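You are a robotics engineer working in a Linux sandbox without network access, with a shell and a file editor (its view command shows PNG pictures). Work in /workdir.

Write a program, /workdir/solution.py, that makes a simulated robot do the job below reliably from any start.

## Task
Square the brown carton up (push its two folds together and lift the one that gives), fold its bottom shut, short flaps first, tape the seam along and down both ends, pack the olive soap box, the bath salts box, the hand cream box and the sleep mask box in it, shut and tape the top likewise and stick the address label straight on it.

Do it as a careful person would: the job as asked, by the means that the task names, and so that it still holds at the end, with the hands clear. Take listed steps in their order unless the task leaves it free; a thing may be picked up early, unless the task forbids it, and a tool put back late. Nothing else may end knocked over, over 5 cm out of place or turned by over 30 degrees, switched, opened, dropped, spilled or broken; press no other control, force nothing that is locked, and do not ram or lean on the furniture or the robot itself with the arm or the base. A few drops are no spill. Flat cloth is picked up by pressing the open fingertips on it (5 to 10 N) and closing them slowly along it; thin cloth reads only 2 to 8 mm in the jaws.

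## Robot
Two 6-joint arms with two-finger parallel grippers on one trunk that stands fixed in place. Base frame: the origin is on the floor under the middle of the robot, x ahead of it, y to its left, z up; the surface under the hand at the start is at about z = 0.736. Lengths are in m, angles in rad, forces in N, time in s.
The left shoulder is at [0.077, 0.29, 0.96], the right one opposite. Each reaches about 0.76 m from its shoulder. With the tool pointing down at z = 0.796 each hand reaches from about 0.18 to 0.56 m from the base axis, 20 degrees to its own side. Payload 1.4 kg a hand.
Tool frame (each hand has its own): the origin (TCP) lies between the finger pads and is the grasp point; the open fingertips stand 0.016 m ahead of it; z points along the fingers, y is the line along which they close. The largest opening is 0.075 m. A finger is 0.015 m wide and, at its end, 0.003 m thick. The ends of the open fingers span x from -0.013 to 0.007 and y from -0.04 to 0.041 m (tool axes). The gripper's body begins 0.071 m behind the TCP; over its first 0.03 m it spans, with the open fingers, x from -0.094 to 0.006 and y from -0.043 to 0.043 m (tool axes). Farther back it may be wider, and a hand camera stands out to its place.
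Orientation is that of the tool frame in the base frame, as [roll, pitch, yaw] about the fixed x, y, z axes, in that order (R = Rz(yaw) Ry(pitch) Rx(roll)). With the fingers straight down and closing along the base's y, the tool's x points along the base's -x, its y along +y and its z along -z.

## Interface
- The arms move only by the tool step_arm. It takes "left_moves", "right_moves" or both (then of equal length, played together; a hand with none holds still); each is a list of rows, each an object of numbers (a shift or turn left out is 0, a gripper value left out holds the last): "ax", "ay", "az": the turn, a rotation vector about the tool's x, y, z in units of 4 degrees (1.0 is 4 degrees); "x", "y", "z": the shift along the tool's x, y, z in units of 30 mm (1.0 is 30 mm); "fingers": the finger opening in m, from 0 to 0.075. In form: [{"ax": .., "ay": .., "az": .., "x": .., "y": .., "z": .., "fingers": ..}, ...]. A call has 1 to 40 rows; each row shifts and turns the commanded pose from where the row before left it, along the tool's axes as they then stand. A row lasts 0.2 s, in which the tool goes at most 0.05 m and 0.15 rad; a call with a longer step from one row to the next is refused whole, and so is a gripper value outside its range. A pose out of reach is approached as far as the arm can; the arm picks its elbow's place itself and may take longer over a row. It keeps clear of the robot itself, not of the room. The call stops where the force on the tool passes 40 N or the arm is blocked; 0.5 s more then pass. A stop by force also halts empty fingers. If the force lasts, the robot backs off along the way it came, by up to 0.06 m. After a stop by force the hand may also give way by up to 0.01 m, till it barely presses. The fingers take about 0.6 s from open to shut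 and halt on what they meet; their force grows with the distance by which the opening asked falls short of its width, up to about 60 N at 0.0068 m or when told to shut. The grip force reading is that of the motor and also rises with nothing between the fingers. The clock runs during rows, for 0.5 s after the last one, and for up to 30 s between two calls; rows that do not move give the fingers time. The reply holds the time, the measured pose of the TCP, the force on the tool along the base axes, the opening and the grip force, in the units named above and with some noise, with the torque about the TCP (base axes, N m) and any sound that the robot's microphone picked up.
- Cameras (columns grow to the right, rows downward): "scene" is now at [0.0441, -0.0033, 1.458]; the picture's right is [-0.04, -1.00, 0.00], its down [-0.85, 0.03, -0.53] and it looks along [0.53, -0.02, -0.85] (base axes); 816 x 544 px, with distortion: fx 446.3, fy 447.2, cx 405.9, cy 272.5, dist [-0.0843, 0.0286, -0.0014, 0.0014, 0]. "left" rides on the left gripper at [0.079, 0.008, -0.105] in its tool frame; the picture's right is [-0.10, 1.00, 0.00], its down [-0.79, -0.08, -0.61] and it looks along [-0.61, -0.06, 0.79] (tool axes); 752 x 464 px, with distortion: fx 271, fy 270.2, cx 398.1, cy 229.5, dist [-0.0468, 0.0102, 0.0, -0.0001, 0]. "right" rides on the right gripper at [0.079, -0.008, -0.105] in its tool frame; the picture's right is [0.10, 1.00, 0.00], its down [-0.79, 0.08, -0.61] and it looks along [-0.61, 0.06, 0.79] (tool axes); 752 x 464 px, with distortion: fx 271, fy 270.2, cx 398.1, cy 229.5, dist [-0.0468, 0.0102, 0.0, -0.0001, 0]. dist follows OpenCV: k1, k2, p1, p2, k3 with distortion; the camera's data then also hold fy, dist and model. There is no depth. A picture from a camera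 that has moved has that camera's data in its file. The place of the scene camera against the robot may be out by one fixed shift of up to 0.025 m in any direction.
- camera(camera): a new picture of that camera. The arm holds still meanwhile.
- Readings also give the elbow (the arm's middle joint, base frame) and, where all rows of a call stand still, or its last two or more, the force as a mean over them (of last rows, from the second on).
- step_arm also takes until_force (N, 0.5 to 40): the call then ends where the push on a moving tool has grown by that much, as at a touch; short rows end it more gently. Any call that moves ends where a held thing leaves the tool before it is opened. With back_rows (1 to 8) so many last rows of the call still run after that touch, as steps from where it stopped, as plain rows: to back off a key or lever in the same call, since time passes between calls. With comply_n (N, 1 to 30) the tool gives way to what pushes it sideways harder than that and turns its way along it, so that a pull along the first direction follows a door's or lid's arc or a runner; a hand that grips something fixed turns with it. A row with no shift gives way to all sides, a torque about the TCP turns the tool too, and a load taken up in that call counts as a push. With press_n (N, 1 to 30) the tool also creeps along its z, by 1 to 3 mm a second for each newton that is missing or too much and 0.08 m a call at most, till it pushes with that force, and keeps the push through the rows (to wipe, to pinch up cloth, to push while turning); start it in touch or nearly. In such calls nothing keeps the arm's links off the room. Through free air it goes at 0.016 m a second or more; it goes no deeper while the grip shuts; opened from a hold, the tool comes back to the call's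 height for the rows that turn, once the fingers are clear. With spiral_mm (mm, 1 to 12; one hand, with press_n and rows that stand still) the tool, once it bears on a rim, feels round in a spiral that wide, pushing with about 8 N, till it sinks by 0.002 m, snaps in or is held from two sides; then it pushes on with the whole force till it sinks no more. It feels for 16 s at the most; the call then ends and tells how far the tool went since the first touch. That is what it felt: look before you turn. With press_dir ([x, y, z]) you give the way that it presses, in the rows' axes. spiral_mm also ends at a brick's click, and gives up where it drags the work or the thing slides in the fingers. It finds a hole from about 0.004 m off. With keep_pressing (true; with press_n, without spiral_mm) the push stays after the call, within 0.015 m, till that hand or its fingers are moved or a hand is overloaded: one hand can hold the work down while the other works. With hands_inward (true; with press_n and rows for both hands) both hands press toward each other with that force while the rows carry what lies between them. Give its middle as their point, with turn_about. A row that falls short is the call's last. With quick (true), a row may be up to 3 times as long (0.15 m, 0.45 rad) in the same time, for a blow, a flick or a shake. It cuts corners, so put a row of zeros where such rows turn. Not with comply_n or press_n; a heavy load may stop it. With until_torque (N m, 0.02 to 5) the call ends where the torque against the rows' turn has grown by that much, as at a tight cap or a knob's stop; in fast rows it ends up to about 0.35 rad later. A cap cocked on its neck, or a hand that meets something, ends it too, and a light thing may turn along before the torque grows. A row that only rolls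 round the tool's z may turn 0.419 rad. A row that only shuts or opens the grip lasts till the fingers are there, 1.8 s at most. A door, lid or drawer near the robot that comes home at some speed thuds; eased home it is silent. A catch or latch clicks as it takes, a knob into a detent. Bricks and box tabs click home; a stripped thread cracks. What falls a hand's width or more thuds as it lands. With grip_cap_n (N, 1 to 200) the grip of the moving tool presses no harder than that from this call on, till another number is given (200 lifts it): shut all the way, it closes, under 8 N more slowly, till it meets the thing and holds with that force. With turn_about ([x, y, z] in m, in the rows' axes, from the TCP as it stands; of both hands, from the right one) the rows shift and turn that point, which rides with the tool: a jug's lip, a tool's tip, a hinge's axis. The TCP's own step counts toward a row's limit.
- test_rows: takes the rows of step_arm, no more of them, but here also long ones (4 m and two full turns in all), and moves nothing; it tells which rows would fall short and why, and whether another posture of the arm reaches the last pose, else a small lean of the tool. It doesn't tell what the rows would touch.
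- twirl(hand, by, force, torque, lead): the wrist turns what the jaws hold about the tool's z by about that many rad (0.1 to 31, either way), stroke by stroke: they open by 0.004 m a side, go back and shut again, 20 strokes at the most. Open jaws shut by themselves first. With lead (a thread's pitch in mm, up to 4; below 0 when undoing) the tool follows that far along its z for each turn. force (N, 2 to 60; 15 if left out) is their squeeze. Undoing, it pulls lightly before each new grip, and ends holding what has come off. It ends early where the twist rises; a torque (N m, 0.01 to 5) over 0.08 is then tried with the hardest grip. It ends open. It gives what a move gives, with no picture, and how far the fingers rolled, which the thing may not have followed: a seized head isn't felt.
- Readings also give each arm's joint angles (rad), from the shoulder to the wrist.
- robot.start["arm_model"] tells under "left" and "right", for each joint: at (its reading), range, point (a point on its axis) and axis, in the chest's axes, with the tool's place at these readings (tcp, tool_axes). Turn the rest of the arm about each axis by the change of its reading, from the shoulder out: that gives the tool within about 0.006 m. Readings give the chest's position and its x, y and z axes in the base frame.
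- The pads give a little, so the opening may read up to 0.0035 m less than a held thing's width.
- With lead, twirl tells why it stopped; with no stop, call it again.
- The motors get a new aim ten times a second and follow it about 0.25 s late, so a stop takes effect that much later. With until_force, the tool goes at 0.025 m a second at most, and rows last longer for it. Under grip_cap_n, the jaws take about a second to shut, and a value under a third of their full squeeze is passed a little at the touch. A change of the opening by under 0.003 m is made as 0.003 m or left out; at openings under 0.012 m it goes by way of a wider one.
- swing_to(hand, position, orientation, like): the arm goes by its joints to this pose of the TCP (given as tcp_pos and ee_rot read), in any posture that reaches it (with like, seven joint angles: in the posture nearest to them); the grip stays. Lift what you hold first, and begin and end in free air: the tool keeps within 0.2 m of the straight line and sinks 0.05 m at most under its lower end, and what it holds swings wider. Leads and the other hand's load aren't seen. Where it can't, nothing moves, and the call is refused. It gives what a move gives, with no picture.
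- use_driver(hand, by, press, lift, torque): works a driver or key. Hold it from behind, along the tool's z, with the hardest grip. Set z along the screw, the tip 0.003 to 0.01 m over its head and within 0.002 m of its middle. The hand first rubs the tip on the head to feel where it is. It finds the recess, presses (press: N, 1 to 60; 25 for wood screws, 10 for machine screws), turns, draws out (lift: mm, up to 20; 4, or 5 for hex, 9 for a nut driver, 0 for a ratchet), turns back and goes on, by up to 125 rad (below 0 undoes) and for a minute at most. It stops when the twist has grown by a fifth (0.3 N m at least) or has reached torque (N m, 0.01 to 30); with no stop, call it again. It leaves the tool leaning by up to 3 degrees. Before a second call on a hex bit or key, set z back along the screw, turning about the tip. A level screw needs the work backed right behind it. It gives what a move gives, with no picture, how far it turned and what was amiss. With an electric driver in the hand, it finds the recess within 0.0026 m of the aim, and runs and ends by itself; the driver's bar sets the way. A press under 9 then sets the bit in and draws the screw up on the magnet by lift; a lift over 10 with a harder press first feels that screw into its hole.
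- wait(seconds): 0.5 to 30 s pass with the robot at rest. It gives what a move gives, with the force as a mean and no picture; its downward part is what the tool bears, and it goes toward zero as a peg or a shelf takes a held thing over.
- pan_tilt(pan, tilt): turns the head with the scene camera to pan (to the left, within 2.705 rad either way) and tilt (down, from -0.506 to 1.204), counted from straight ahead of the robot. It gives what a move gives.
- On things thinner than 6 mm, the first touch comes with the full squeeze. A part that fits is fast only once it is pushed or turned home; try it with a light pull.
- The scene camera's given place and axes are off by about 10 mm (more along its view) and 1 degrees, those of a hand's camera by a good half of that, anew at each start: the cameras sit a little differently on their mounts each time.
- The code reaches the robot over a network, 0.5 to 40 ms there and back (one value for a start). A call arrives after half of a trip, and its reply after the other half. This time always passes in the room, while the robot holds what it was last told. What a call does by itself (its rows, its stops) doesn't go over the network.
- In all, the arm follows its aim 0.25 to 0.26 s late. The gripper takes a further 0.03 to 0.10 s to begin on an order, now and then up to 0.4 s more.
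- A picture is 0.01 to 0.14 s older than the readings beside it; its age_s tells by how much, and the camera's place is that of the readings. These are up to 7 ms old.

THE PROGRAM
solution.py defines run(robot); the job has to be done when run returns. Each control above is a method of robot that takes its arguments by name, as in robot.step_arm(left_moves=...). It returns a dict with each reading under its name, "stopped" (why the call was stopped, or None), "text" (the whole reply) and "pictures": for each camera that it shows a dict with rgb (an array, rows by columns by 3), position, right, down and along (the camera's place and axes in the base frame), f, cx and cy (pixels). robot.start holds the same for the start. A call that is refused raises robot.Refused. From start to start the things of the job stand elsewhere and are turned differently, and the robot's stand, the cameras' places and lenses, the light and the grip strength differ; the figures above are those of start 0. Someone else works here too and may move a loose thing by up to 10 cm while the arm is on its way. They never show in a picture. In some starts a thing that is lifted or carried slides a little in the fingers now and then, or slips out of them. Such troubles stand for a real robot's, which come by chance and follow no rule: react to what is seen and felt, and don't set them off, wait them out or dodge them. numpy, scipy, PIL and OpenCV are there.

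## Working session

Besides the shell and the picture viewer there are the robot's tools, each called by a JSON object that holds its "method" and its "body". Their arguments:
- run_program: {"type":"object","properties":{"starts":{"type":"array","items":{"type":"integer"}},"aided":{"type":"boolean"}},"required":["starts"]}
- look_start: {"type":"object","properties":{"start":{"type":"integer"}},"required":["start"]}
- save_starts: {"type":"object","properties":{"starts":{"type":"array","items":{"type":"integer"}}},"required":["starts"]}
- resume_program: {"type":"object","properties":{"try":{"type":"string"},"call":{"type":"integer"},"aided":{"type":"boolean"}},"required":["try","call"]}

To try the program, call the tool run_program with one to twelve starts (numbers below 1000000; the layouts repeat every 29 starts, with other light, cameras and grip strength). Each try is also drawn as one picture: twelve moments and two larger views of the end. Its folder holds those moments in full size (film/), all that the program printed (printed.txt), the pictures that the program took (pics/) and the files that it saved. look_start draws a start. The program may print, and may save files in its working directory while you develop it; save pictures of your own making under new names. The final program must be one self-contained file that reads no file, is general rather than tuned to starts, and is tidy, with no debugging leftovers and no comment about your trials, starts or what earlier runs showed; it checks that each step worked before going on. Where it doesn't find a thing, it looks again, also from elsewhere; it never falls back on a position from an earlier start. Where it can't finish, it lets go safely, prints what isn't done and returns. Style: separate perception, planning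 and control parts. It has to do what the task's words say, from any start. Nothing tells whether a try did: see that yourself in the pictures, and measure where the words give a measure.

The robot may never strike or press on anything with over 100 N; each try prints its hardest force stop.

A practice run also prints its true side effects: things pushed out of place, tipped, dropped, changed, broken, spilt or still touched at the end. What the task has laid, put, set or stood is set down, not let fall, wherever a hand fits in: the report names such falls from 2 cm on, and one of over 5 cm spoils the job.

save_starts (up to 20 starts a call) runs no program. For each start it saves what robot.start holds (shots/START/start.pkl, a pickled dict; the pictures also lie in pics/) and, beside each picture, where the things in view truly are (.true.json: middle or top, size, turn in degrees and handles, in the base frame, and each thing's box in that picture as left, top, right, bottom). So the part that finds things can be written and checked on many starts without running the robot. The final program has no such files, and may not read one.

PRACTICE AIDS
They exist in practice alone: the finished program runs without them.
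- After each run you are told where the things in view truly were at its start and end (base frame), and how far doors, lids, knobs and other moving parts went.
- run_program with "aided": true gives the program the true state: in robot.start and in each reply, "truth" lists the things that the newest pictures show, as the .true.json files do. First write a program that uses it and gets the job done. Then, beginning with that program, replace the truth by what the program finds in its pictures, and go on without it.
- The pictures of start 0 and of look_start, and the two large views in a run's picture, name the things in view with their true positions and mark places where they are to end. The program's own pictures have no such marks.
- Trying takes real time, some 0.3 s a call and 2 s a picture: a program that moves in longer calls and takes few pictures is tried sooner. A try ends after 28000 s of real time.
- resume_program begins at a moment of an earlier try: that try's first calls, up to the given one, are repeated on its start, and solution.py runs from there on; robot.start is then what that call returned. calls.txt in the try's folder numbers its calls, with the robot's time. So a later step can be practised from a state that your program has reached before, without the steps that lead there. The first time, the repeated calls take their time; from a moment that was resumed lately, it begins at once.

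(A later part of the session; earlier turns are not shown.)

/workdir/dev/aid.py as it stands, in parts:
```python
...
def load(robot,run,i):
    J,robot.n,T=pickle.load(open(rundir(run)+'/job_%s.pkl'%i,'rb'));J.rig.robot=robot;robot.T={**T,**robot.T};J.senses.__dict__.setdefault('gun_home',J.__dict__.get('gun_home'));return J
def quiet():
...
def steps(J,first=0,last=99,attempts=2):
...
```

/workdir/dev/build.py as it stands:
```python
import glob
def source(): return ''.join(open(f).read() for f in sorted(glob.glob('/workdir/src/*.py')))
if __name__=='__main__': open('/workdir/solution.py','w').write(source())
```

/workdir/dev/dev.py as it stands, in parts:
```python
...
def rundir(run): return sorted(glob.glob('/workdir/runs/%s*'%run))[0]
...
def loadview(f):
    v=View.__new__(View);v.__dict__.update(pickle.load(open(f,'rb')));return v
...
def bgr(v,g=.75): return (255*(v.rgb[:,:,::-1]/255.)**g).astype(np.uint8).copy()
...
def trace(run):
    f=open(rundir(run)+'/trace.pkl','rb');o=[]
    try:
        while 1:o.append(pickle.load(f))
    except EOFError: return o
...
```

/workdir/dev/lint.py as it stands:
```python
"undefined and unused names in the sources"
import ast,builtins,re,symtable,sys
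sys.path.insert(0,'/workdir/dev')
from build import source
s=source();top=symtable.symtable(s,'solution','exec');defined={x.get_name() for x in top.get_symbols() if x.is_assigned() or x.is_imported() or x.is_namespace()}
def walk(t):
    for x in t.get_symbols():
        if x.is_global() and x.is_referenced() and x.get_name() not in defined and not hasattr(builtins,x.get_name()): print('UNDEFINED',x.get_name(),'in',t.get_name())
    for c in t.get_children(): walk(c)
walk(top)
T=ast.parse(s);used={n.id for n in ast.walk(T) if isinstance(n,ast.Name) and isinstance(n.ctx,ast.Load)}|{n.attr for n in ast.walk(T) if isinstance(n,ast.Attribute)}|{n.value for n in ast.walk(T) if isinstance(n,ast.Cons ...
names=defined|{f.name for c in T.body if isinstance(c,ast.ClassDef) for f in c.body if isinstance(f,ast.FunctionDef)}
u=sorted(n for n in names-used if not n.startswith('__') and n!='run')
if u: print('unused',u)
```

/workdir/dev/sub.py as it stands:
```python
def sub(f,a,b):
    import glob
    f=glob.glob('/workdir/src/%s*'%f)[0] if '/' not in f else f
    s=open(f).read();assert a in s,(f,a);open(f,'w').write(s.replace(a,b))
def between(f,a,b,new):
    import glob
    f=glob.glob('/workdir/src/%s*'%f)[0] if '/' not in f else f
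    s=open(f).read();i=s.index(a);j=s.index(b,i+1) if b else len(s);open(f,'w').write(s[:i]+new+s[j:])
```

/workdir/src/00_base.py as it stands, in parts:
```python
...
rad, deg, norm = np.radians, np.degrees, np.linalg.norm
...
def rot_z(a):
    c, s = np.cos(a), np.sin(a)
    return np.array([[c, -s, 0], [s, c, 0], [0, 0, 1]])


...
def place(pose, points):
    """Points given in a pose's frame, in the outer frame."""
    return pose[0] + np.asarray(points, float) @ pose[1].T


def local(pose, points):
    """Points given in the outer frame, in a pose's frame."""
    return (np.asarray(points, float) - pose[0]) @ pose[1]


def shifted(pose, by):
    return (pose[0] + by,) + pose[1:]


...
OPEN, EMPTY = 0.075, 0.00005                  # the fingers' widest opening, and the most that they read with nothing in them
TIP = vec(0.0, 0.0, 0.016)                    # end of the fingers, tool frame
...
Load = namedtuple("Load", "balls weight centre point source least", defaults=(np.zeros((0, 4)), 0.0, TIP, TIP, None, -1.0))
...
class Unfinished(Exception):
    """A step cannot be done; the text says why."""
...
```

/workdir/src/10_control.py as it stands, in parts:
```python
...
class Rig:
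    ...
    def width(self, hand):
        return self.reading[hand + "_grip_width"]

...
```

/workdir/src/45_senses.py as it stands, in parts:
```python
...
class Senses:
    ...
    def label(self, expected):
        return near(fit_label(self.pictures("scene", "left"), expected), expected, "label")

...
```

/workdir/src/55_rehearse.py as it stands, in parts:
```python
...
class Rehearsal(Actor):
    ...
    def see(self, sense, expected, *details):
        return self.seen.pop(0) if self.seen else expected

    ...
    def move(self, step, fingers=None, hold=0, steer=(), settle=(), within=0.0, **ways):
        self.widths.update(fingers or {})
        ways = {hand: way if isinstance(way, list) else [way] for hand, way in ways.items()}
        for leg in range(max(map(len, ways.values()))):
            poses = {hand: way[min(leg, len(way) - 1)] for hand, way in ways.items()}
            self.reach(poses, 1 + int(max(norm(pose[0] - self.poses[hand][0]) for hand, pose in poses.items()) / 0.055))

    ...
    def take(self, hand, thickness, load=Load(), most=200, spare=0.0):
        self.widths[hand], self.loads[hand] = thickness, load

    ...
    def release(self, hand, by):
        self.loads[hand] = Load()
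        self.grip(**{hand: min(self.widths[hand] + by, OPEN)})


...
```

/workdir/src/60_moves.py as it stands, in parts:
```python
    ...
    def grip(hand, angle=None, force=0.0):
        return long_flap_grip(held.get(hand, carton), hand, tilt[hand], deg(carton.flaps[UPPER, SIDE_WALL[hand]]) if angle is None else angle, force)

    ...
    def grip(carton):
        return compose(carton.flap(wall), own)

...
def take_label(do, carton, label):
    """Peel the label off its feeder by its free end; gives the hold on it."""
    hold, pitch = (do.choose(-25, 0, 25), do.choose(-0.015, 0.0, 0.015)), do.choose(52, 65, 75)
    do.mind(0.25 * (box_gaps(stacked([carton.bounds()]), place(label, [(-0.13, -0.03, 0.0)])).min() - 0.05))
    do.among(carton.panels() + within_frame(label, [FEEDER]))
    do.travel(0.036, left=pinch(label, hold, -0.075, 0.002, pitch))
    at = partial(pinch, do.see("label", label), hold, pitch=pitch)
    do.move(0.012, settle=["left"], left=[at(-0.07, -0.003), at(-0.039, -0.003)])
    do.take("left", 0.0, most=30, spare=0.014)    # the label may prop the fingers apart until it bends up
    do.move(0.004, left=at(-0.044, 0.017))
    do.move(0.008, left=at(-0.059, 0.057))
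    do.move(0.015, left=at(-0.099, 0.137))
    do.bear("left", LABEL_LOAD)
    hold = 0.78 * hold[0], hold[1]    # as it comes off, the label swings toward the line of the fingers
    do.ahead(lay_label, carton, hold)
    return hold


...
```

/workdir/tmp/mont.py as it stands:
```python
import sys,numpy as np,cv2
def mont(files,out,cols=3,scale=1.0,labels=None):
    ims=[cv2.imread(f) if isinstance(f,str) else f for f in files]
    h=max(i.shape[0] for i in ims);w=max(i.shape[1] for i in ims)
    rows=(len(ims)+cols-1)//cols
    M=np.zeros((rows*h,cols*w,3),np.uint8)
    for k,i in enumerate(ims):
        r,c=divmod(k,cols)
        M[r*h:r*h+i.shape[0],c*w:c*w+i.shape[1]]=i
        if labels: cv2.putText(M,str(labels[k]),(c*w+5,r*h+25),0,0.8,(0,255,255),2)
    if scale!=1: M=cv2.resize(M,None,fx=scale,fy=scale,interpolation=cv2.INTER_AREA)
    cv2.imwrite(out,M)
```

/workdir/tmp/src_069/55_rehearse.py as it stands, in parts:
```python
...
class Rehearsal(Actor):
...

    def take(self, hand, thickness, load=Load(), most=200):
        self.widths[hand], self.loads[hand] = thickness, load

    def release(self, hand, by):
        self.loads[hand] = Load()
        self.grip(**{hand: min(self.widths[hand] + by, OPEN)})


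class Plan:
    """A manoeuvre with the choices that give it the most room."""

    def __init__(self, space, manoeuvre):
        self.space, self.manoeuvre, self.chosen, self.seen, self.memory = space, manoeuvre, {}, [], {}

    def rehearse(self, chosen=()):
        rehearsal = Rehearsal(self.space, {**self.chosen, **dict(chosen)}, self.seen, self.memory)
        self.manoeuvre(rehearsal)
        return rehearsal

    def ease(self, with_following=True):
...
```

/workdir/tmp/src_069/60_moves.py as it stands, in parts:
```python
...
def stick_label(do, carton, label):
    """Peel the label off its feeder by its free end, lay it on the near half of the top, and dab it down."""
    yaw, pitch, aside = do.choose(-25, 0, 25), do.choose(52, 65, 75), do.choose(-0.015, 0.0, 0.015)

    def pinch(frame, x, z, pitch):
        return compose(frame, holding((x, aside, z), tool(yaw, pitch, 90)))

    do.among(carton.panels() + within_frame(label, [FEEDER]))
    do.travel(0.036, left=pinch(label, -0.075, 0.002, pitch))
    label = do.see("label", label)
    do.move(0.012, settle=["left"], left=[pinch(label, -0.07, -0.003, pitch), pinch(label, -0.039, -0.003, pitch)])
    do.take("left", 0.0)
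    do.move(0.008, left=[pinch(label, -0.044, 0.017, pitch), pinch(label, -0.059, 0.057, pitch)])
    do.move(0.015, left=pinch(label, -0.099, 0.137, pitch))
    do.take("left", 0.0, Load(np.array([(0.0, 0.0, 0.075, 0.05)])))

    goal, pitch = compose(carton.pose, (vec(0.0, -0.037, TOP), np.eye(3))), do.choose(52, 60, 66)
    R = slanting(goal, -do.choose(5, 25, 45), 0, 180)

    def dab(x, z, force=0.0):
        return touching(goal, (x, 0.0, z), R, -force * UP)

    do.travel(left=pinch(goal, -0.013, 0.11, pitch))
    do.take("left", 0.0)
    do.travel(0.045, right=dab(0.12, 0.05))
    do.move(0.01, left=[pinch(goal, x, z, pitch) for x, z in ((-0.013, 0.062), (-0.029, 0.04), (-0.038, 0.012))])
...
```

```bash
cd /workdir && python3 dev/build.py && cp solution.py keep/solution_124.py && wc -l solution.py && grep -n "def take" -A48 src/70_perform.py | head -120
```

```text
3205 solution.py
77:    def take(self, hand, thickness, load=Load(), most=200, spare=0.005):
78-        """Shut a hand on something that thick; the opening may be wider by `spare`."""
79-        self.rig.grip(most, **{hand: 0.0})
80-        least = max(0.4 * thickness, thickness - 0.012, EMPTY)
81-        if not least < self.rig.width(hand) < 1.2 * thickness + spare:
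82-            self.release(hand, 0.025)
83-            raise Unfinished("the %s hand has missed its grip" % hand)
84-        self.rig.load[hand] = load._replace(source=self.rig.load[hand].source or self.rig.aim[hand][:2], least=max(least / 2, EMPTY))
85-
86-    def bear(self, hand, load):
87-        """Say what a shut hand holds."""
88-        self.rig.load[hand] = load._replace(source=load.source or self.rig.load[hand].source, least=self.rig.load[hand].least)
89-
90-    def release(self, hand, by):
91-        """Open a hand by so much. If its load props it up, it first stops pushing, so that it does not spring down."""
92-        rig = self.rig
93-        rig.load[hand], rig.trim[hand] = Load(), rig.trim[hand] * (rig.load[hand].weight < 2)
94-        if rig.lag(hand)[2] > 0.01:
95-            rig.aim[hand], rig.trim[hand] = rig.pose(hand), np.zeros(6)
96-            rig.move(hold=2, **{hand: rig.aim[hand]})
97-        rig.grip(**{hand: rig.width(hand) + by})
98-
99-    def recover(self, manoeuvre, hand, pose):
100-        plan = best_plan(Space(self.rig, self.plan.space.table, self.plan.space.things), [partial(manoeuvre, hand=hand, pose=pose, work=self.work)])
101-        with suppress(Unfinished):
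102-            plan.manoeuvre(Performance(self.rig, self.senses, plan))
103-
104-    def let_go(self):
105-        """After a trouble: put back what is carried, and lift the hands off the work. Only the label stays in the fingers."""
106-        rig = self.rig
107-        with suppress(Unfinished):
108-            rig.relax()
109-        for hand, load in sorted(rig.load.items(), key=lambda item: item[1].weight):
110-            if load.weight:
111-                self.recover(back_off, hand, rig.aim[hand])
112-                self.recover(put_back, hand, load.source)
113-            with suppress(Unfinished):
114-                if rig.width(hand) > BOARD / 3:
115-                    self.release(hand, 0.025)
116-            if apart(rig.aim[hand], WATCH[hand])[0] > 0.05:
117-                self.recover(back_off, hand, rig.aim[hand])
```

```bash
cd /workdir && cat dev/v.py | head -60; grep -n "FEEDER" src/*.py | head
```

```text
from dev import *
import argparse
ap=argparse.ArgumentParser();ap.add_argument('run',nargs='?');ap.add_argument('-s',default=':');ap.add_argument('-c',type=int,default=4);ap.add_argument('-z',type=float,default=1);ap.add_argument('--hz',type=float);ap.add_argument('--crop',default='250,60,750,440');ap.add_argument('--hcrop');ap.add_argument('-n');ap.add_argument('-k');ap.add_argument('--noflip',action='store_true')
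a=ap.parse_args()
run=a.run or sorted(os.listdir('/workdir/runs'))[-1]
fs=sorted(glob.glob(rundir(run)+'/view_*.pkl'))
if a.k: fs=[f for f in fs if any((lambda r:int(r[0])<=int(f[-8:-4])<=int(r[-1]))(k.split('-')) for k in a.k.split(','))]
V=[loadview(f) for f in fs]
if a.n: V=[v for v in V if v.name in a.n.split(',')]
V=eval('V[%s]'%a.s);ims=[]
for v in V:
    im=bgr(v);cr=a.crop if v.name=='scene' else a.hcrop;z=a.z if v.name=='scene' else (a.hz or a.z*(1 if a.hcrop else .665))
    if cr: x0,y0,x1,y1=map(int,cr.split(','));im=im[y0:y1,x0:x1]
    if v.name!='scene' and not a.noflip: im=im[::-1,::-1]
    ims.append(cv2.resize(im,None,fx=z,fy=z,interpolation=cv2.INTER_CUBIC if z>1 else cv2.INTER_AREA))
mont(ims,'/workdir/tmp/m0.png',min(a.c,len(ims)),1,[v.n for v in V])
src/05_things.py:112:FEEDER = (vec(0.026, 0.0, -0.0375), np.eye(3)), vec(0.059, 0.06, 0.0375)
src/35_outlines.py:178:    grid = plan_grid(0.005, table.height + 2 * FEEDER[1][2])
src/60_moves.py:770:    do.among(carton.panels() + within_frame(label, [FEEDER]))
src/80_job.py:29:        named["label"] = within_frame(self.label, [FEEDER]) + [(self.label, LABEL_HALF)]
```

```bash
cd /workdir && python3 tmp/l2.py 124_start1021 | head -60; sed -n 1,76p src/70_perform.py
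```

```text
795 tip[-40 6 0] aim[-42 5 -3] w6.9 label[0 0 4] feeder([25, 0, -36], -68.0, 0) ['left_ft_force: [-1.8, -0.6, 0.3]']
796 tip[-41 6 0] aim[-47 5 16] w6.9 label[0 1 5] feeder([25, 0, -36], -69.0, 0) ['left_ft_force: [12.2, -5.1, -6.9]']
797 tip[-57 16 0] aim[-62 5 56] w7.6 label[-20 9 6] feeder([5, 8, -36], -69.0, 0) ['left_ft_force: [8.7, -2.9, -10.7]']
842 tip[-41 -7 1] aim[-42 -5 -3] w7.9 label[0 0 5] feeder([26, 0, -36], -69.0, 0) ['left_ft_force: [0.9, -2.1, -0.3]']
843 tip[-43 -5 0] aim[-47 -5 16] w7.9 label[-1 1 7] feeder([23, 0, -36], -71.0, 0) ['left_ft_force: [9.7, -4.8, -3.8]']
844 tip[-55 6 0] aim[-62 -5 56] w8.3 label[-15 11 8] feeder([10, 7, -36], -75.0, 0) ['left_ft_force: [11.6, -5.1, -6.2]']
867 tip[-37 -4 1] aim[-39 -4 -4] w7.9 label[1 0 9] feeder([26, 0, -36], -75.0, 0) ['left_ft_force: [-1.7, 0.9, 0.7]']
868 tip[-39 -4 1] aim[-44 -4 15] w7.9 label[0 1 10] feeder([24, 0, -36], -76.0, 0) ['left_ft_force: [12.9, -5.6, -6.2]']
869 tip[-60 6 0] aim[-59 -3 55] w8.3 label[-24 10 13] feeder([1, 7, -36], -77.0, 0) ['left_ft_force: [11.5, -6.1, -10.3]']
914 tip[-35 -10 8] aim[-39 -10 -3] w0.7 label[3 0 9] feeder([27, 0, -36], -77.0, 0) ['left_ft_force: [-1.5, -0.5, 3.4]']
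915 tip[-42 -6 17] aim[-44 -10 16] w0.3 label[-2 6 14] feeder([27, 0, -36], -77.0, 0) ['left_ft_force: [3.1, -2.3, -1.5]']
916 tip[-60 -8 53] aim[-59 -10 56] w0.3 label[-27 3 32] feeder([27, 0, -36], -77.0, 0) ['left_ft_force: [1.2, -2.0, -0.8]']
917 tip[-101 -11 133] aim[-99 -10 136] w0.3 label[-74 -1 106] feeder([27, 0, -36], -77.0, 0) ['left_ft_force: [-0.3, 1.3, -1.2]']


# ======================================================================================
# Control: performing a planned manoeuvre
# ======================================================================================

def go(rig, table, boxes, hand, goal, fingers=None, margins=(0.025, 0.008)):
    """Bring an arm to some joint angles, round the things."""
    fingers = {} if fingers is None or abs(fingers - rig.width(hand)) < 0.002 else {hand: fingers}
    space, start = Space(rig, table, boxes, **fingers), rig.arm[hand].joints(rig.aim[hand])
    if fingers or np.abs(goal - start).max() > 0.001:
        way = next(filter(None, (space.route(hand, start, goal, margin) for margin in margins)), None)
        if way is None:
            raise Unfinished("the %s arm has no free way" % hand)
        rig.trim[hand] = np.zeros(6)
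        rig.sweep(fingers, **{hand: way})


class Performance(Actor):
    """Plays a planned manoeuvre on the robot, and plans the rest anew after each look."""

    def __init__(self, rig, senses, plan):
        super().__init__(plan.chosen)
        self.rig, self.senses, self.plan = rig, senses, plan

    def see(self, sense, expected, *details):
        self.plan.seen.append(getattr(self.senses, sense)(expected, *details))
        if self.plan.ease() < TIGHT:
            self.plan.improve()
        if self.plan.ease(with_following=False) < -ROOMY:
            raise Unfinished("the work has moved out of reach")
        return self.plan.seen[-1]

    def go(self, hand, pose, fingers=None):
        go(self.rig, self.plan.space.table, self.plan.space.things + self.work, hand, self.rig.arm[hand].joints(pose), fingers)

    def travel(self, fingers=None, **poses):
        """Bring the hands through free air to poses, one after the other."""
        for hand, pose in poses.items():
            self.go(hand, pose, fingers)
        self.rig.settle(*poses)

    def rest(self, *hands):
        for hand in hands:
            self.go(hand, WATCH[hand], 0.0)

    def move(self, step, fingers=None, hold=0, steer=(), settle=(), within=0.035, **ways):
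        """Move in straight lines, by `step` a row. Then the hands in `steer` or `settle` make up for their lag."""
        self.rig.move(step, fingers, hold, **ways)
        for hand in ways:
            if self.rig.width(hand) < self.rig.load[hand].least:
                raise Unfinished("the %s hand has lost its hold" % hand)
            if norm(self.rig.lag(hand)) > within:
                raise Unfinished("the %s hand has slipped or is caught" % hand)
        self.rig.settle(*settle)
        for hand in steer:
            self.rig.steer(hand)

    def seat(self, hand):
        """If the wrist has come down on a flap, it gets by when it leans back; a box that has slid down slides back in a light grip."""
        rig, aim, short = self.rig, self.rig.aim[hand], self.rig.lag(hand)[2]
        if short > 0.012:
            leaning = swung(aim, aim[0], 0.07 * cross(level(aim[0] - rig.arm[hand].shoulder), UP))
            rig.move(0.01, **{hand: [above(aim, short + 0.012), above(leaning, short + 0.012), leaning, aim]})
        if rig.lag(hand)[2] > 0.012:
            for most in (3, GENTLE):
                rig.grip(most, **{hand: 0.0})
        rig.steer(hand)

    def withdraw(self, hand, way):
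        """Move up along the part of a way that lies above the hand."""
        self.rig.move(0.015, **{hand: [pose for pose in way[:-1] if pose[0][2] > self.rig.pose(hand)[0][2]] + way[-1:]})

    def grip(self, **openings):
        self.rig.grip(**openings)
```

```bash
cd /workdir && cat tmp/l2.py | head -40; python3 tmp/l2.py all | cut -c1-110 | head -90
```

```text
import sys,glob,os;sys.path.insert(0,'/workdir/dev')
from aid import *
def peel(run,loud):
  T=trace(run);out=[]
  for i,t in enumerate(T):
    if i and t['where'].startswith('take_label') and T[i-1]['w']['left']>0.03 and t['w']['left']<0.02:
        g=T[i-1]['T'].get('address label')
        if not g: continue
        L=(np.array(g['centre']),rot_z(rad(g['yaw']+90)));f0=T[i-1]['T'].get('label feeder');m=0;lag=0
        for u in T[i:i+5]:
            if not u['where'].startswith('take_label'): break
            f=u['T'].get('label feeder');l=u['T'].get('address label')
            if f and f0: m=max(m,norm(np.subtract(f['centre'],f0['centre'])))
            lag=max(lag,norm(u['pose']['left'][0]-u['aim']['left'][0]))
            if loud: print(sq('%d tip%s aim%s w%.1f label%s feeder%s %s'%(u['n'],*(np.int32(local(L,place(u[k]['left'],TIP))*1000) for k in('pose','aim')),u['w']['left']*1000,l and np.int32(local(L,l['centre'])*1000),f and (np.int32(local(L,f['centre'])*1000).tolist(),f['yaw'],f['tilt']),[x for x in u['text'].split('\n') if x.startswith(('left_ft','heard'))])))
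        out.append('%s:%.0f/%.0f'%(run.split('start')[1],m*1000,lag*1000))
  return out
if sys.argv[1]=='all': print(*sum((peel(os.path.basename(d),0) for d in sorted(glob.glob('/workdir/runs/1[012]*')) if os.path.exists(d+'/trace.pkl')),[]))
else: peel(sys.argv[1],1)
101:0/10 102:0/10 103:0/12 104:1/10 105:0/10 106:0/10 107:0/10 108:0/11 109:0/10 110:0/10 111:0/10 112:0/9 114
```

```bash
cd /workdir && cat > tmp/l3.py <<'E'
import sys,glob,os;sys.path.insert(0,'/workdir/dev')
from aid import *
R=[]
for d in sorted(glob.glob('/workdir/runs/1[012]*')):
  if not os.path.exists(d+'/trace.pkl'): continue
  run=os.path.basename(d);T=trace(run)
  for i,t in enumerate(T):
    if i and t['where'].startswith('take_label') and T[i-1]['w']['left']>0.03 and t['w']['left']<0.02:
        g=T[i-1]['T'].get('address label')
        if not g: continue
        L=(np.array(g['centre']),rot_z(rad(g['yaw']+90)))
        a,b=(local(L,place(u['pose']['left'],TIP))*1000 for u in (T[i-1],t))
        R.append((a[0],a[2],b[0],b[2],t['w']['left']*1000,run.split('start')[1]))
R.sort()
print(' '.join('%.0f,%.0f>%.0f,%.0f:w%.1f'%r[:5] for r in R))
E
python3 tmp/l3.py; rm -f tmp/m0.png; python3 - <<'E'
import sys;sys.path.insert(0,'/workdir/dev')
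from dev import *
fs=sorted(glob.glob(rundir('124_start1021')+'/view_*.pkl'))
for f in fs:
    n=int(f[-8:-4])
    if 780<n<800:
        v=loadview(f);print(n,v.name,bgr(v).shape)
E
```

```text
-50,-7>-47,9:w0.4 -49,2>-49,9:w0.3 -49,-1>-45,10:w0.4 -48,-4>-46,7:w0.2 -48,-4>-43,8:w0.3 -47,-3>-43,5:w0.3 -46,-4>-45,7:w0.4 -46,-3>-44,8:w0.3 -46,-9>-47,3:w8.6 -46,-1>-43,8:w0.2 -45,-5>-42,8:w0.2 -45,-2>-40,8:w0.4 -45,-5>-43,6:w0.6 -45,-5>-43,5:w0.3 -45,-4>-42,6:w0.3 -45,-4>-41,6:w0.4 -44,-4>-41,7:w0.5 -44,-5>-40,8:w0.3 -44,-3>-41,7:w0.5 -44,-3>-43,1:w5.9 -44,-3>-39,7:w0.5 -44,-4>-40,6:w0.5 -44,-1>-41,7:w0.1 -44,-1>-41,8:w0.7 -44,-3>-42,7:w0.5 -44,-6>-38,7:w0.2 -43,-5>-42,6:w0.4 -43,-5>-38,8:w0.7 -43,-4>-37,8:w0.4 -43,0>-41,7:w0.5 -43,0>-42,9:w0.2 -43,-9>-39,6:w0.6 -43,-5>-40,5:w0.1 -43,-3>-39,6:w0.4 -43,-6>-39,8:w0.6 -43,-6>-40,5:w0.5 -43,-3>-38,9:w0.7 -43,-4>-41,7:w0.4 -43,-3>-41,7:w0.2 -42,-3>-38,7:w0.3 -42,0>-40,11:w0.3 -42,-3>-40,7:w0.4 -42,-7>-40,7:w0.0 -42,-4>-39,6:w0.4 -42,-3>-38,5:w0.2 -42,-10>-40,4:w0.4 -42,-2>-41,5:w0.5 -42,-11>-39,1:w7.3 -42,-6>-38,5:w0.8 -42,-5>-37,7:w0.4 -42,-2>-38,11:w0.3 -42,-3>-41,6:w0.2 -41,-3>-40,7:w0.2 -41,-3>-41,1:w6.9 -41,-4>-38,6:w0.4 -41,-1>-39,8:w0.3 -41,-3>-42,1:w7.9 -41,-5>-37,6:w0.7 -41,-6>-38,5:w0.5 -41,-11>-38,0:w7.3 -41,-7>-40,7:w0.3 -41,-5>-48,4:w9.6 -41,-5>-35,8:w0.4 -41,0>-38,13:w0.5 -40,-2>-39,13:w0.4 -40,-2>-37,8:w0.3 -40,-5>-37,5:w0.4 -40,-5>-37,4:w0.3 -40,-2>-37,9:w0.2 -40,-5>-37,5:w0.2 -40,-5>-37,4:w0.4 -40,-3>-37,5:w0.6 -39,-4>-38,5:w0.3 -39,-4>-39,1:w7.9 -39,2>-38,7:w0.9 -39,-4>-36,6:w0.3 -38,-3>-36,8:w0.7 -37,-4>-38,2:w7.9 -33,-1>-31,5:w1.4
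781 scene (544, 816, 3)
782 left (464, 752, 3)
783 right (464, 752, 3)
784 scene (544, 816, 3)
785 left (464, 752, 3)
786 right (464, 752, 3)
790 scene (544, 816, 3)
791 left (464, 752, 3)
```

```bash
cd /workdir && sed -n 112,135p src/55_rehearse.py; cat dev/sub.py; cat dev/mk.sh; grep -n "^def shifted" -A3 src/*.py; grep -n "^EMPTY\|EMPTY =" src/*.py; grep -n "def grip" -A16 src/10_control.py
```

```text
            self.poses[hand], self.widths[hand] = WATCH[hand], 0.0

    def move(self, step, fingers=None, hold=0, steer=(), settle=(), within=0.0, **ways):
        self.widths.update(fingers or {})
        ways = {hand: way if isinstance(way, list) else [way] for hand, way in ways.items()}
        for leg in range(max(map(len, ways.values()))):
            poses = {hand: way[min(leg, len(way) - 1)] for hand, way in ways.items()}
            self.reach(poses, 1 + int(max(norm(pose[0] - self.poses[hand][0]) for hand, pose in poses.items()) / 0.055))

    def grip(self, **openings):
        self.move(0.0, openings, **{hand: self.poses[hand] for hand in openings})

    def take(self, hand, thickness, load=Load(), most=200, spare=0.0):
        self.widths[hand], self.loads[hand] = thickness, load

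    def bear(self, hand, load):
        self.loads[hand] = load

    def withdraw(self, hand, way):
        self.move(0.0, **{hand: way})

    def release(self, hand, by):
        self.loads[hand] = Load()
        self.grip(**{hand: min(self.widths[hand] + by, OPEN)})
def sub(f,a,b):
    import glob
    f=glob.glob('/workdir/src/%s*'%f)[0] if '/' not in f else f
    s=open(f).read();assert a in s,(f,a);open(f,'w').write(s.replace(a,b))
def between(f,a,b,new):
    import glob
    f=glob.glob('/workdir/src/%s*'%f)[0] if '/' not in f else f
    s=open(f).read();i=s.index(a);j=s.index(b,i+1) if b else len(s);open(f,'w').write(s[:i]+new+s[j:])
#!/bin/bash
{ echo "import sys; sys.path.insert(0,'/workdir/dev')"; echo "from aid import *"; cat; cat <<'X'
def run(robot):
    try: exp(Spy(robot))
    except Unfinished as e: print("UNFINISHED",e)
    finally: robot.pan_tilt(pan=2.6,tilt=-0.5)
X
} > /workdir/solution.py
python3 /workdir/dev/lint.py
src/00_base.py:96:def shifted(pose, by):
src/00_base.py-97-    return (pose[0] + by,) + pose[1:]
src/00_base.py-98-
src/00_base.py-99-
src/00_base.py:168:OPEN, EMPTY = 0.075, 0.00005                  # the fingers' widest opening, and the most that they read with nothing in them
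226:    def grip(self, most=200, **openings):
227-        """Set the fingers' openings; they squeeze with no more than `most` N."""
228-        self.follow({hand: [self.aim[hand]] * (4 if most > 60 else 7) for hand in openings}, openings, grip_cap_n=most)
229-
230-    def shortfall(self, hand, pose):
231-        """By how much each joint is short of a pose, as far as its range goes."""
232-        arm = self.arm[hand]
233-        return arm.from_reading(np.clip(arm.to_reading(arm.joints(pose)), JOINT_MIN, JOINT_MAX)) - self.joints(hand)
234-
235-    def steer(self, hand):
236-        """In touch: trim the commands toward the aim, across the way that the hand pushes."""
237-        aim, push = self.aim[hand], push_of(self.aim[hand])
238-        wanted = shifted(aim, push * (self.lag(hand) @ push) / max(push @ push, 1e-9))
239-        self.trim[hand] = np.clip(self.trim[hand] + 0.7 * self.shortfall(hand, wanted), -0.25, 0.25)
240-
241-    def settle(self, *hands, rounds=2, within=0.0015):
242-        """In free air: trim the commands until the hands are where they are aimed."""
```

```bash
cd /workdir && cat > tmp/e.py <<'E'
import sys;sys.path.insert(0,'/workdir/dev')
from sub import *
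sub('55','''    def take(self, hand, thickness, load=Load(), most=200, spare=0.0):
        self.widths[hand], self.loads[hand] = thickness, load
''','''    def take(self, hand, thickness, load=Load(), most=200):
        self.widths[hand], self.loads[hand] = thickness, load

    def nip(self, hand):
        self.take(hand, 0.0)
        return True
''')
between('70','    def take(self','    def bear','''    def take(self, hand, thickness, load=Load(), most=200):
        """Shut a hand on something that thick."""
        self.rig.grip(most, **{hand: 0.0})
        least = max(0.4 * thickness, thickness - 0.012, EMPTY)
        if not least < self.rig.width(hand) < 1.2 * thickness + 0.005:
            self.release(hand, 0.025)
            raise Unfinished("the %s hand has missed its grip" % hand)
        self.rig.load[hand] = load._replace(source=self.rig.load[hand].source or self.rig.aim[hand][:2], least=max(least / 2, EMPTY))

    def nip(self, hand):
        """Shut a hand on the end of a sheet; if it has caught the sheet's support too, it opens again and gives False."""
        self.rig.grip(30, **{hand: 0.0})
        if self.rig.width(hand) > 0.004:
            self.release(hand, 0.028)
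            return False
        self.take(hand, 0.0, most=30)
        return True

''')
between('60','''    at = partial(pinch, do.see("label", label), hold, pitch=pitch)''','''    do.move(0.004, left=at(-0.044''','''    label = do.see("label", label)
    for back in (0.002, 0.009, 0.015, 0.021):
        at = partial(pinch, shifted(label, -back * label[1][:, 0]), hold, pitch=pitch)
        do.move(0.012, settle=["left"], left=[at(-0.068, -0.003), at(-0.039, -0.003)])
        if do.nip("left"):
            break
    else:
        raise Unfinished("the left hand keeps catching the label's feeder")
''')
E
python3 tmp/e.py && bash dev/mk.sh <<'E'
def exp(robot):
    quiet();steps(load(robot,'124_start1021','c786'),9,9,attempts=7)
E
grep -n "^def steps" -A22 dev/aid.py
```

```text
93:def steps(J,first=0,last=99,attempts=2):
94-    sol.ATTEMPTS=attempts
95-    for i,(n,f) in list(enumerate(J.steps()))[first:last+1]:
96-        if not J.carry_out(n,f):
97-            for c in CAMERAS: J.rig.look(c)
98-            save(J,'end');break
99-        if i==0 and J.rig.robot.T:
100-            from data import gauge
101-            J.senses.G=gauge(flat_of(J.carton),J.rig.robot.T)
102-        save(J,i+1)
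103-    return J
104-def fresh(robot): rig=Rig(robot);return Job(rig,Truth(rig))
105-def quick(robot):
106-    "a Job as after the survey, from the stored world of this start (0..28)"
107-    from data import gauge,raw
108-    s=int(os.getcwd().split('start')[-1]);r0,f,B,g,l,tb,bases=world(s);rig=Rig(robot);rig.arm,rig.mount=r0.arm,r0.mount
109-    for h in HANDS: rig.anchor(h)
110-    rig.turn_head(-0.2,1.0)
111-    J=Job(rig,Truth(rig));J.table,J.carton,J.goods,J.gun,J.label=tb,lying(f,rad(2)),B,g,l;J.senses.table=tb;J.senses.G=gauge(f,raw(s)[3]);J.senses.usual=bases if isinstance(bases,dict) else {}
112-    J.rest();return J
```

{"method": "resume_program", "body": {"try": "124_start1021", "call": 786, "aided": true}}

```text
start 1021: the program ran to its end; ended at 1540 s after 44 calls; force stops 0; side effects: none; picture: runs/125_start1021/film.png
truly, at the start (base frame, m): brown carton middle [0.443, -0.179, 0.744], turned -72.0 degrees; olive soap box middle [0.492, 0.085, 0.756], turned -105.0 degrees; brown carton inside top [0.401, -0.193, 0.826], turned -72.0 degrees; bath salts box middle [0.337, 0.239, 0.761], turned -109.0 degrees; hand cream box middle [0.563, 0.266, 0.756], turned -83.0 degrees; sleep mask box middle [0.467, 0.19, 0.754], turned -73.0 degrees; address label middle [0.65, 0.01, 0.817], turned -68.0 degrees; brown carton left bottom flap middle [0.351, -0.178, 0.751], turned to 0.0 degrees (shut 90.0, open 0.0); brown carton front bottom flap middle [0.357, -0.207, 0.744], turned to 0.0 degrees (shut 90.0, open 0.0); brown carton left wall middle [0.434, -0.15, 0.751], turned to 2.0 degrees (shut 90.0, open 0.0); twine spool middle [0.447, 0.334, 0.789], turned -89.0 degrees; brown carton left top flap middle [0.517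, -0.123, 0.751], turned to 0.0 degrees (shut 90.0, open 0.0); brown carton front top flap middle [0.53, -0.151, 0.744], turned to 0.0 degrees (shut 90.0, open 0.0); brown carton back bottom flap middle [0.406, -0.359, 0.753], turned to 0.0 degrees (shut 90.0, open 0.0); brown carton back wall middle [0.493, -0.331, 0.753], turned to 178.0 degrees (shut 90.0, open 0.0); brown carton back top flap middle [0.58, -0.303, 0.753], turned to 0.0 degrees (shut 90.0, open 0.0)
truly, at the end (base frame, m): brown carton middle [0.48, -0.111, 0.794], turned -57.0 degrees; address label middle [0.384, -0.168, 0.847], turned -145.0 degrees; red tape gun middle [0.47, -0.547, 0.771], turned 39.0 degrees; brown carton right top flap middle [0.451, -0.217, 0.841], turned to 90.0 degrees (shut 90.0, open 0.0); brown carton right wall middle [0.474, -0.251, 0.795], turned to 89.2 degrees (shut 90.0, open 0.0); brown carton back top flap middle [0.378, -0.181, 0.845], turned to 90.2 degrees (shut 90.0, open 0.0); brown carton back wall middle [0.344, -0.203, 0.795], turned to 90.8 degrees (shut 90.0, open 0.0); note pad middle [0.464, -0.736, 0.748], turned -97.0 degrees; brown carton front top flap middle [0.446, -0.134, 0.845], turned to 90.2 degrees (shut 90.0, open 0.0)
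truly, parts that move: brown carton left bottom flap turns from 90 (shut) to 0 (open) degrees: 0 at the start, -37.1 to 131.1 on the way, 89.7 at the end; brown carton front bottom flap turns from 90 (shut) to 0 (open) degrees: 0 at the start, -2.8 to 90.3 on the way, 90 at the end; brown carton left wall turns from 90 (shut) to 0 (open) degrees: 2 at the start, 2 to 135 on the way, 89.2 at the end; brown carton left top flap turns from 90 (shut) to 0 (open) degrees: 0 at the start, -2.7 to 125.4 on the way, 90 at the end; brown carton front top flap turns from 90 (shut) to 0 (open) degrees: 0 at the start, -0.7 to 90.3 on the way, 90.2 at the end; brown carton back bottom flap turns from 90 (shut) to 0 (open) degrees: 0 at the start, -1.2 to 90.3 on the way, 90 at the end; brown carton back wall turns from 90 (shut) to 0 (open) degrees: 178 at the start, 45 to 178 on the way, 90.8 at the end; brown carton back top flap turns from 90 (shut) to 0 (open) degrees: 0 at the start, -3 to 90.3 on the way, 90.2 at the end
```

```bash
cd /workdir; python3 tmp/l2.py 125_start1021 | cut -c1-150 | head -30; tail -5 runs/125_start1021/printed.txt | cut -c1-200
```

```text
795 tip[-42 6 7] aim[-46 6 -3] w0.3 label[1 0 8] feeder([25, 0, -36], -68.0, 0) ['left_ft_force: [-0.6, 2.0, 1.9]']
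796 tip[-42 6 7] aim[-46 6 -3] w0.3 label[1 0 8] feeder([25, 0, -36], -68.0, 0) ['left_ft_force: [-0.7, 0.1, 2.5]']
797 tip[-51 8 18] aim[-51 6 16] w0.3 label[-8 2 15] feeder([25, 0, -36], -68.0, 0) ['left_ft_force: [-1.2, 2.9, -0.3]']
798 tip[-67 7 52] aim[-66 6 56] w0.3 label[-34 0 32] feeder([25, 0, -36], -68.0, 0) ['left_ft_force: [1.2, -1.4, -2.0]']
799 tip[-106 6 135] aim[-106 6 136] w0.3 label[-77 -1 110] feeder([25, 0, -36], -68.0, 0) ['left_ft_force: [0.1, 0.9, -0.9]']
```

```bash
cd /workdir && sed -i 's/for back in (0.002, 0.009, 0.015, 0.021):/for back in (-0.008, -0.001, 0.005, 0.011):/' src/60_moves.py && python3 dev/lint.py
```

```text
(no output)
```

{"method": "resume_program", "body": {"try": "124_start1021", "call": 786, "aided": true}}

```text
start 1021: the program ran to its end; ended at 1553 s after 55 calls; force stops 0; side effects: none; picture: runs/126_start1021/film.png
truly, at the start (base frame, m): brown carton middle [0.443, -0.179, 0.744], turned -72.0 degrees; olive soap box middle [0.492, 0.085, 0.756], turned -105.0 degrees; brown carton inside top [0.401, -0.193, 0.826], turned -72.0 degrees; bath salts box middle [0.337, 0.239, 0.761], turned -109.0 degrees; hand cream box middle [0.563, 0.266, 0.756], turned -83.0 degrees; sleep mask box middle [0.467, 0.19, 0.754], turned -73.0 degrees; address label middle [0.65, 0.01, 0.817], turned -68.0 degrees; brown carton left bottom flap middle [0.351, -0.178, 0.751], turned to 0.0 degrees (shut 90.0, open 0.0); brown carton front bottom flap middle [0.357, -0.207, 0.744], turned to 0.0 degrees (shut 90.0, open 0.0); brown carton left wall middle [0.434, -0.15, 0.751], turned to 2.0 degrees (shut 90.0, open 0.0); twine spool middle [0.447, 0.334, 0.789], turned -89.0 degrees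; brown carton left top flap middle [0.517, -0.123, 0.751], turned to 0.0 degrees (shut 90.0, open 0.0); brown carton front top flap middle [0.53, -0.151, 0.744], turned to 0.0 degrees (shut 90.0, open 0.0); brown carton back bottom flap middle [0.406, -0.359, 0.753], turned to 0.0 degrees (shut 90.0, open 0.0); brown carton back wall middle [0.493, -0.331, 0.753], turned to 178.0 degrees (shut 90.0, open 0.0); brown carton back top flap middle [0.58, -0.303, 0.753], turned to 0.0 degrees (shut 90.0, open 0.0)
truly, at the end (base frame, m): brown carton middle [0.479, -0.11, 0.794], turned -56.0 degrees; address label middle [0.385, -0.169, 0.847], turned -144.0 degrees; red tape gun middle [0.47, -0.547, 0.771], turned 39.0 degrees; brown carton right top flap middle [0.451, -0.216, 0.841], turned to 90.0 degrees (shut 90.0, open 0.0); brown carton right wall middle [0.473, -0.25, 0.795], turned to 89.2 degrees (shut 90.0, open 0.0); brown carton back top flap middle [0.378, -0.18, 0.845], turned to 90.3 degrees (shut 90.0, open 0.0); brown carton back wall middle [0.344, -0.203, 0.795], turned to 90.8 degrees (shut 90.0, open 0.0); note pad middle [0.464, -0.736, 0.748], turned -97.0 degrees; brown carton front top flap middle [0.445, -0.133, 0.845], turned to 90.2 degrees (shut 90.0, open 0.0)
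truly, parts that move: brown carton left bottom flap turns from 90 (shut) to 0 (open) degrees: 0 at the start, 0 to 0 on the way, 0 at the end; brown carton front bottom flap turns from 90 (shut) to 0 (open) degrees: 0 at the start, 0 to 0 on the way, 0 at the end; brown carton left wall turns from 90 (shut) to 0 (open) degrees: 2 at the start, 2 to 89.2 on the way, 89.2 at the end; brown carton left top flap turns from 90 (shut) to 0 (open) degrees: 0 at the start, 0 to 90 on the way, 90 at the end; brown carton front top flap turns from 90 (shut) to 0 (open) degrees: 0 at the start, 0 to 90.3 on the way, 90.2 at the end; brown carton back bottom flap turns from 90 (shut) to 0 (open) degrees: 0 at the start, 0 to 0 on the way, 0 at the end; brown carton back wall turns from 90 (shut) to 0 (open) degrees: 178 at the start, 90.8 to 178 on the way, 90.8 at the end; brown carton back top flap turns from 90 (shut) to 0 (open) degrees: 0 at the start, 0 to 90.3 on the way, 90.3 at the end
```

```bash
cd /workdir && sed -i 's/for back in (-0.008, -0.001, 0.005, 0.011):/for back in (0.002, 0.009, 0.015, 0.021):/' src/60_moves.py; python3 tmp/l2.py 126_start1021 | cut -c1-150 | head -30; tail -5 runs/126_start1021/printed.txt | cut -c1-200
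```

```text
794 tip[-37 3 0] aim[-35 5 -4] w7.9 label[0 0 4] feeder([25, 0, -36], -68.0, 0) ['left_ft_force: [-0.4, -3.5, 1.9]']
795 tip[-34 4 -3] aim[-35 5 -4] w36.0 label[0 0 0] feeder([25, 0, -36], -68.0, 0) ['left_ft_force: [0.8, 0.3, 0.1]']
796 tip[-42 7 -6] aim[-42 5 -4] w36.0 label[0 0 0] feeder([25, 0, -36], -68.0, 0) ['left_ft_force: [-5.0, 5.5, 1.2]']
797 tip[-42 4 -2] aim[-42 5 -4] w36.0 label[0 0 0] feeder([25, 0, -36], -68.0, 0) ['left_ft_force: [1.0, -0.4, 1.0]']
798 tip[-41 4 -2] aim[-42 5 -4] w36.0 label[0 0 0] feeder([25, 0, -36], -68.0, 0) ['left_ft_force: [-1.1, 0.9, 0.6]']
799 tip[-41 4 1] aim[-42 5 -4] w6.3 label[0 0 4] feeder([25, 0, -36], -68.0, 0) ['left_ft_force: [-4.5, 2.7, 0.3]']
800 tip[-38 6 0] aim[-42 5 -4] w34.3 label[0 0 0] feeder([25, 0, -36], -68.0, 0) ['left_ft_force: [-0.3, 1.2, 0.9]']
801 tip[-46 7 -2] aim[-48 5 -4] w34.3 label[0 0 0] feeder([25, 0, -36], -68.0, 0) ['left_ft_force: [-2.0, 1.2, 0.9]']
802 tip[-49 5 -7] aim[-48 5 -4] w34.3 label[0 0 0] feeder([25, 0, -36], -68.0, 0) ['left_ft_force: [-3.3, 3.6, 0.9]']
803 tip[-47 8 -9] aim[-48 5 -4] w34.3 label[0 0 0] feeder([25, 0, -36], -68.0, 0) ['left_ft_force: [-0.4, -0.2, -0.7]']
804 tip[-44 3 7] aim[-48 5 -4] w0.3 label[1 0 8] feeder([25, 0, -36], -68.0, 0) ['left_ft_force: [3.2, -2.6, -0.9]']
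805 tip[-44 3 7] aim[-48 5 -4] w0.3 label[1 0 8] feeder([25, 0, -36], -68.0, 0) ['left_ft_force: [3.6, -2.4, -0.9]']
806 tip[-53 4 12] aim[-53 5 15] w0.3 label[-9 1 11] feeder([25, 0, -36], -68.0, 0) ['left_ft_force: [2.5, -1.9, -0.8]']
807 tip[-68 3 56] aim[-68 5 55] w0.3 label[-36 0 33] feeder([25, 0, -36], -68.0, 0) ['left_ft_force: [2.8, -2.9, -0.1]']
808 tip[-108 3 135] aim[-108 5 135] w0.3 label[-78 -1 112] feeder([25, 0, -36], -68.0, 0) ['left_ft_force: [-0.6, 2.6, -2.8]']
```

```bash
cd /workdir && grep -n "for back in" src/60_moves.py && python3 dev/build.py && python3 dev/lint.py; cp -r src keep/src_127; cp solution.py keep/solution_127.py; head -30 solution.py; python3 -c "import solution; print('ok')"
```

```text
773:    for back in (0.002, 0.009, 0.015, 0.021):
"""Make up a flat carton, pack four boxes in it, tape it and label it, with two arms.

The parts, in order: geometry and the robot's model, control, perception, planning, the job.
Poses are (position, rotation matrix) in the base frame; lengths are in m and angles in rad.
"""
import itertools
from collections import Counter, namedtuple
from contextlib import suppress
from functools import lru_cache, partial

import cv2
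import numpy as np
from scipy import ndimage
from scipy.linalg import block_diag
from scipy.optimize import least_squares
from scipy.spatial import ConvexHull
from scipy.spatial.distance import cdist
from scipy.spatial.transform import Rotation

# ======================================================================================
# Geometry
# ======================================================================================

rad, deg, norm = np.radians, np.degrees, np.linalg.norm
X, Y, UP = np.eye(3)


def vec(*values):
    return np.array(values, float)

ok
```

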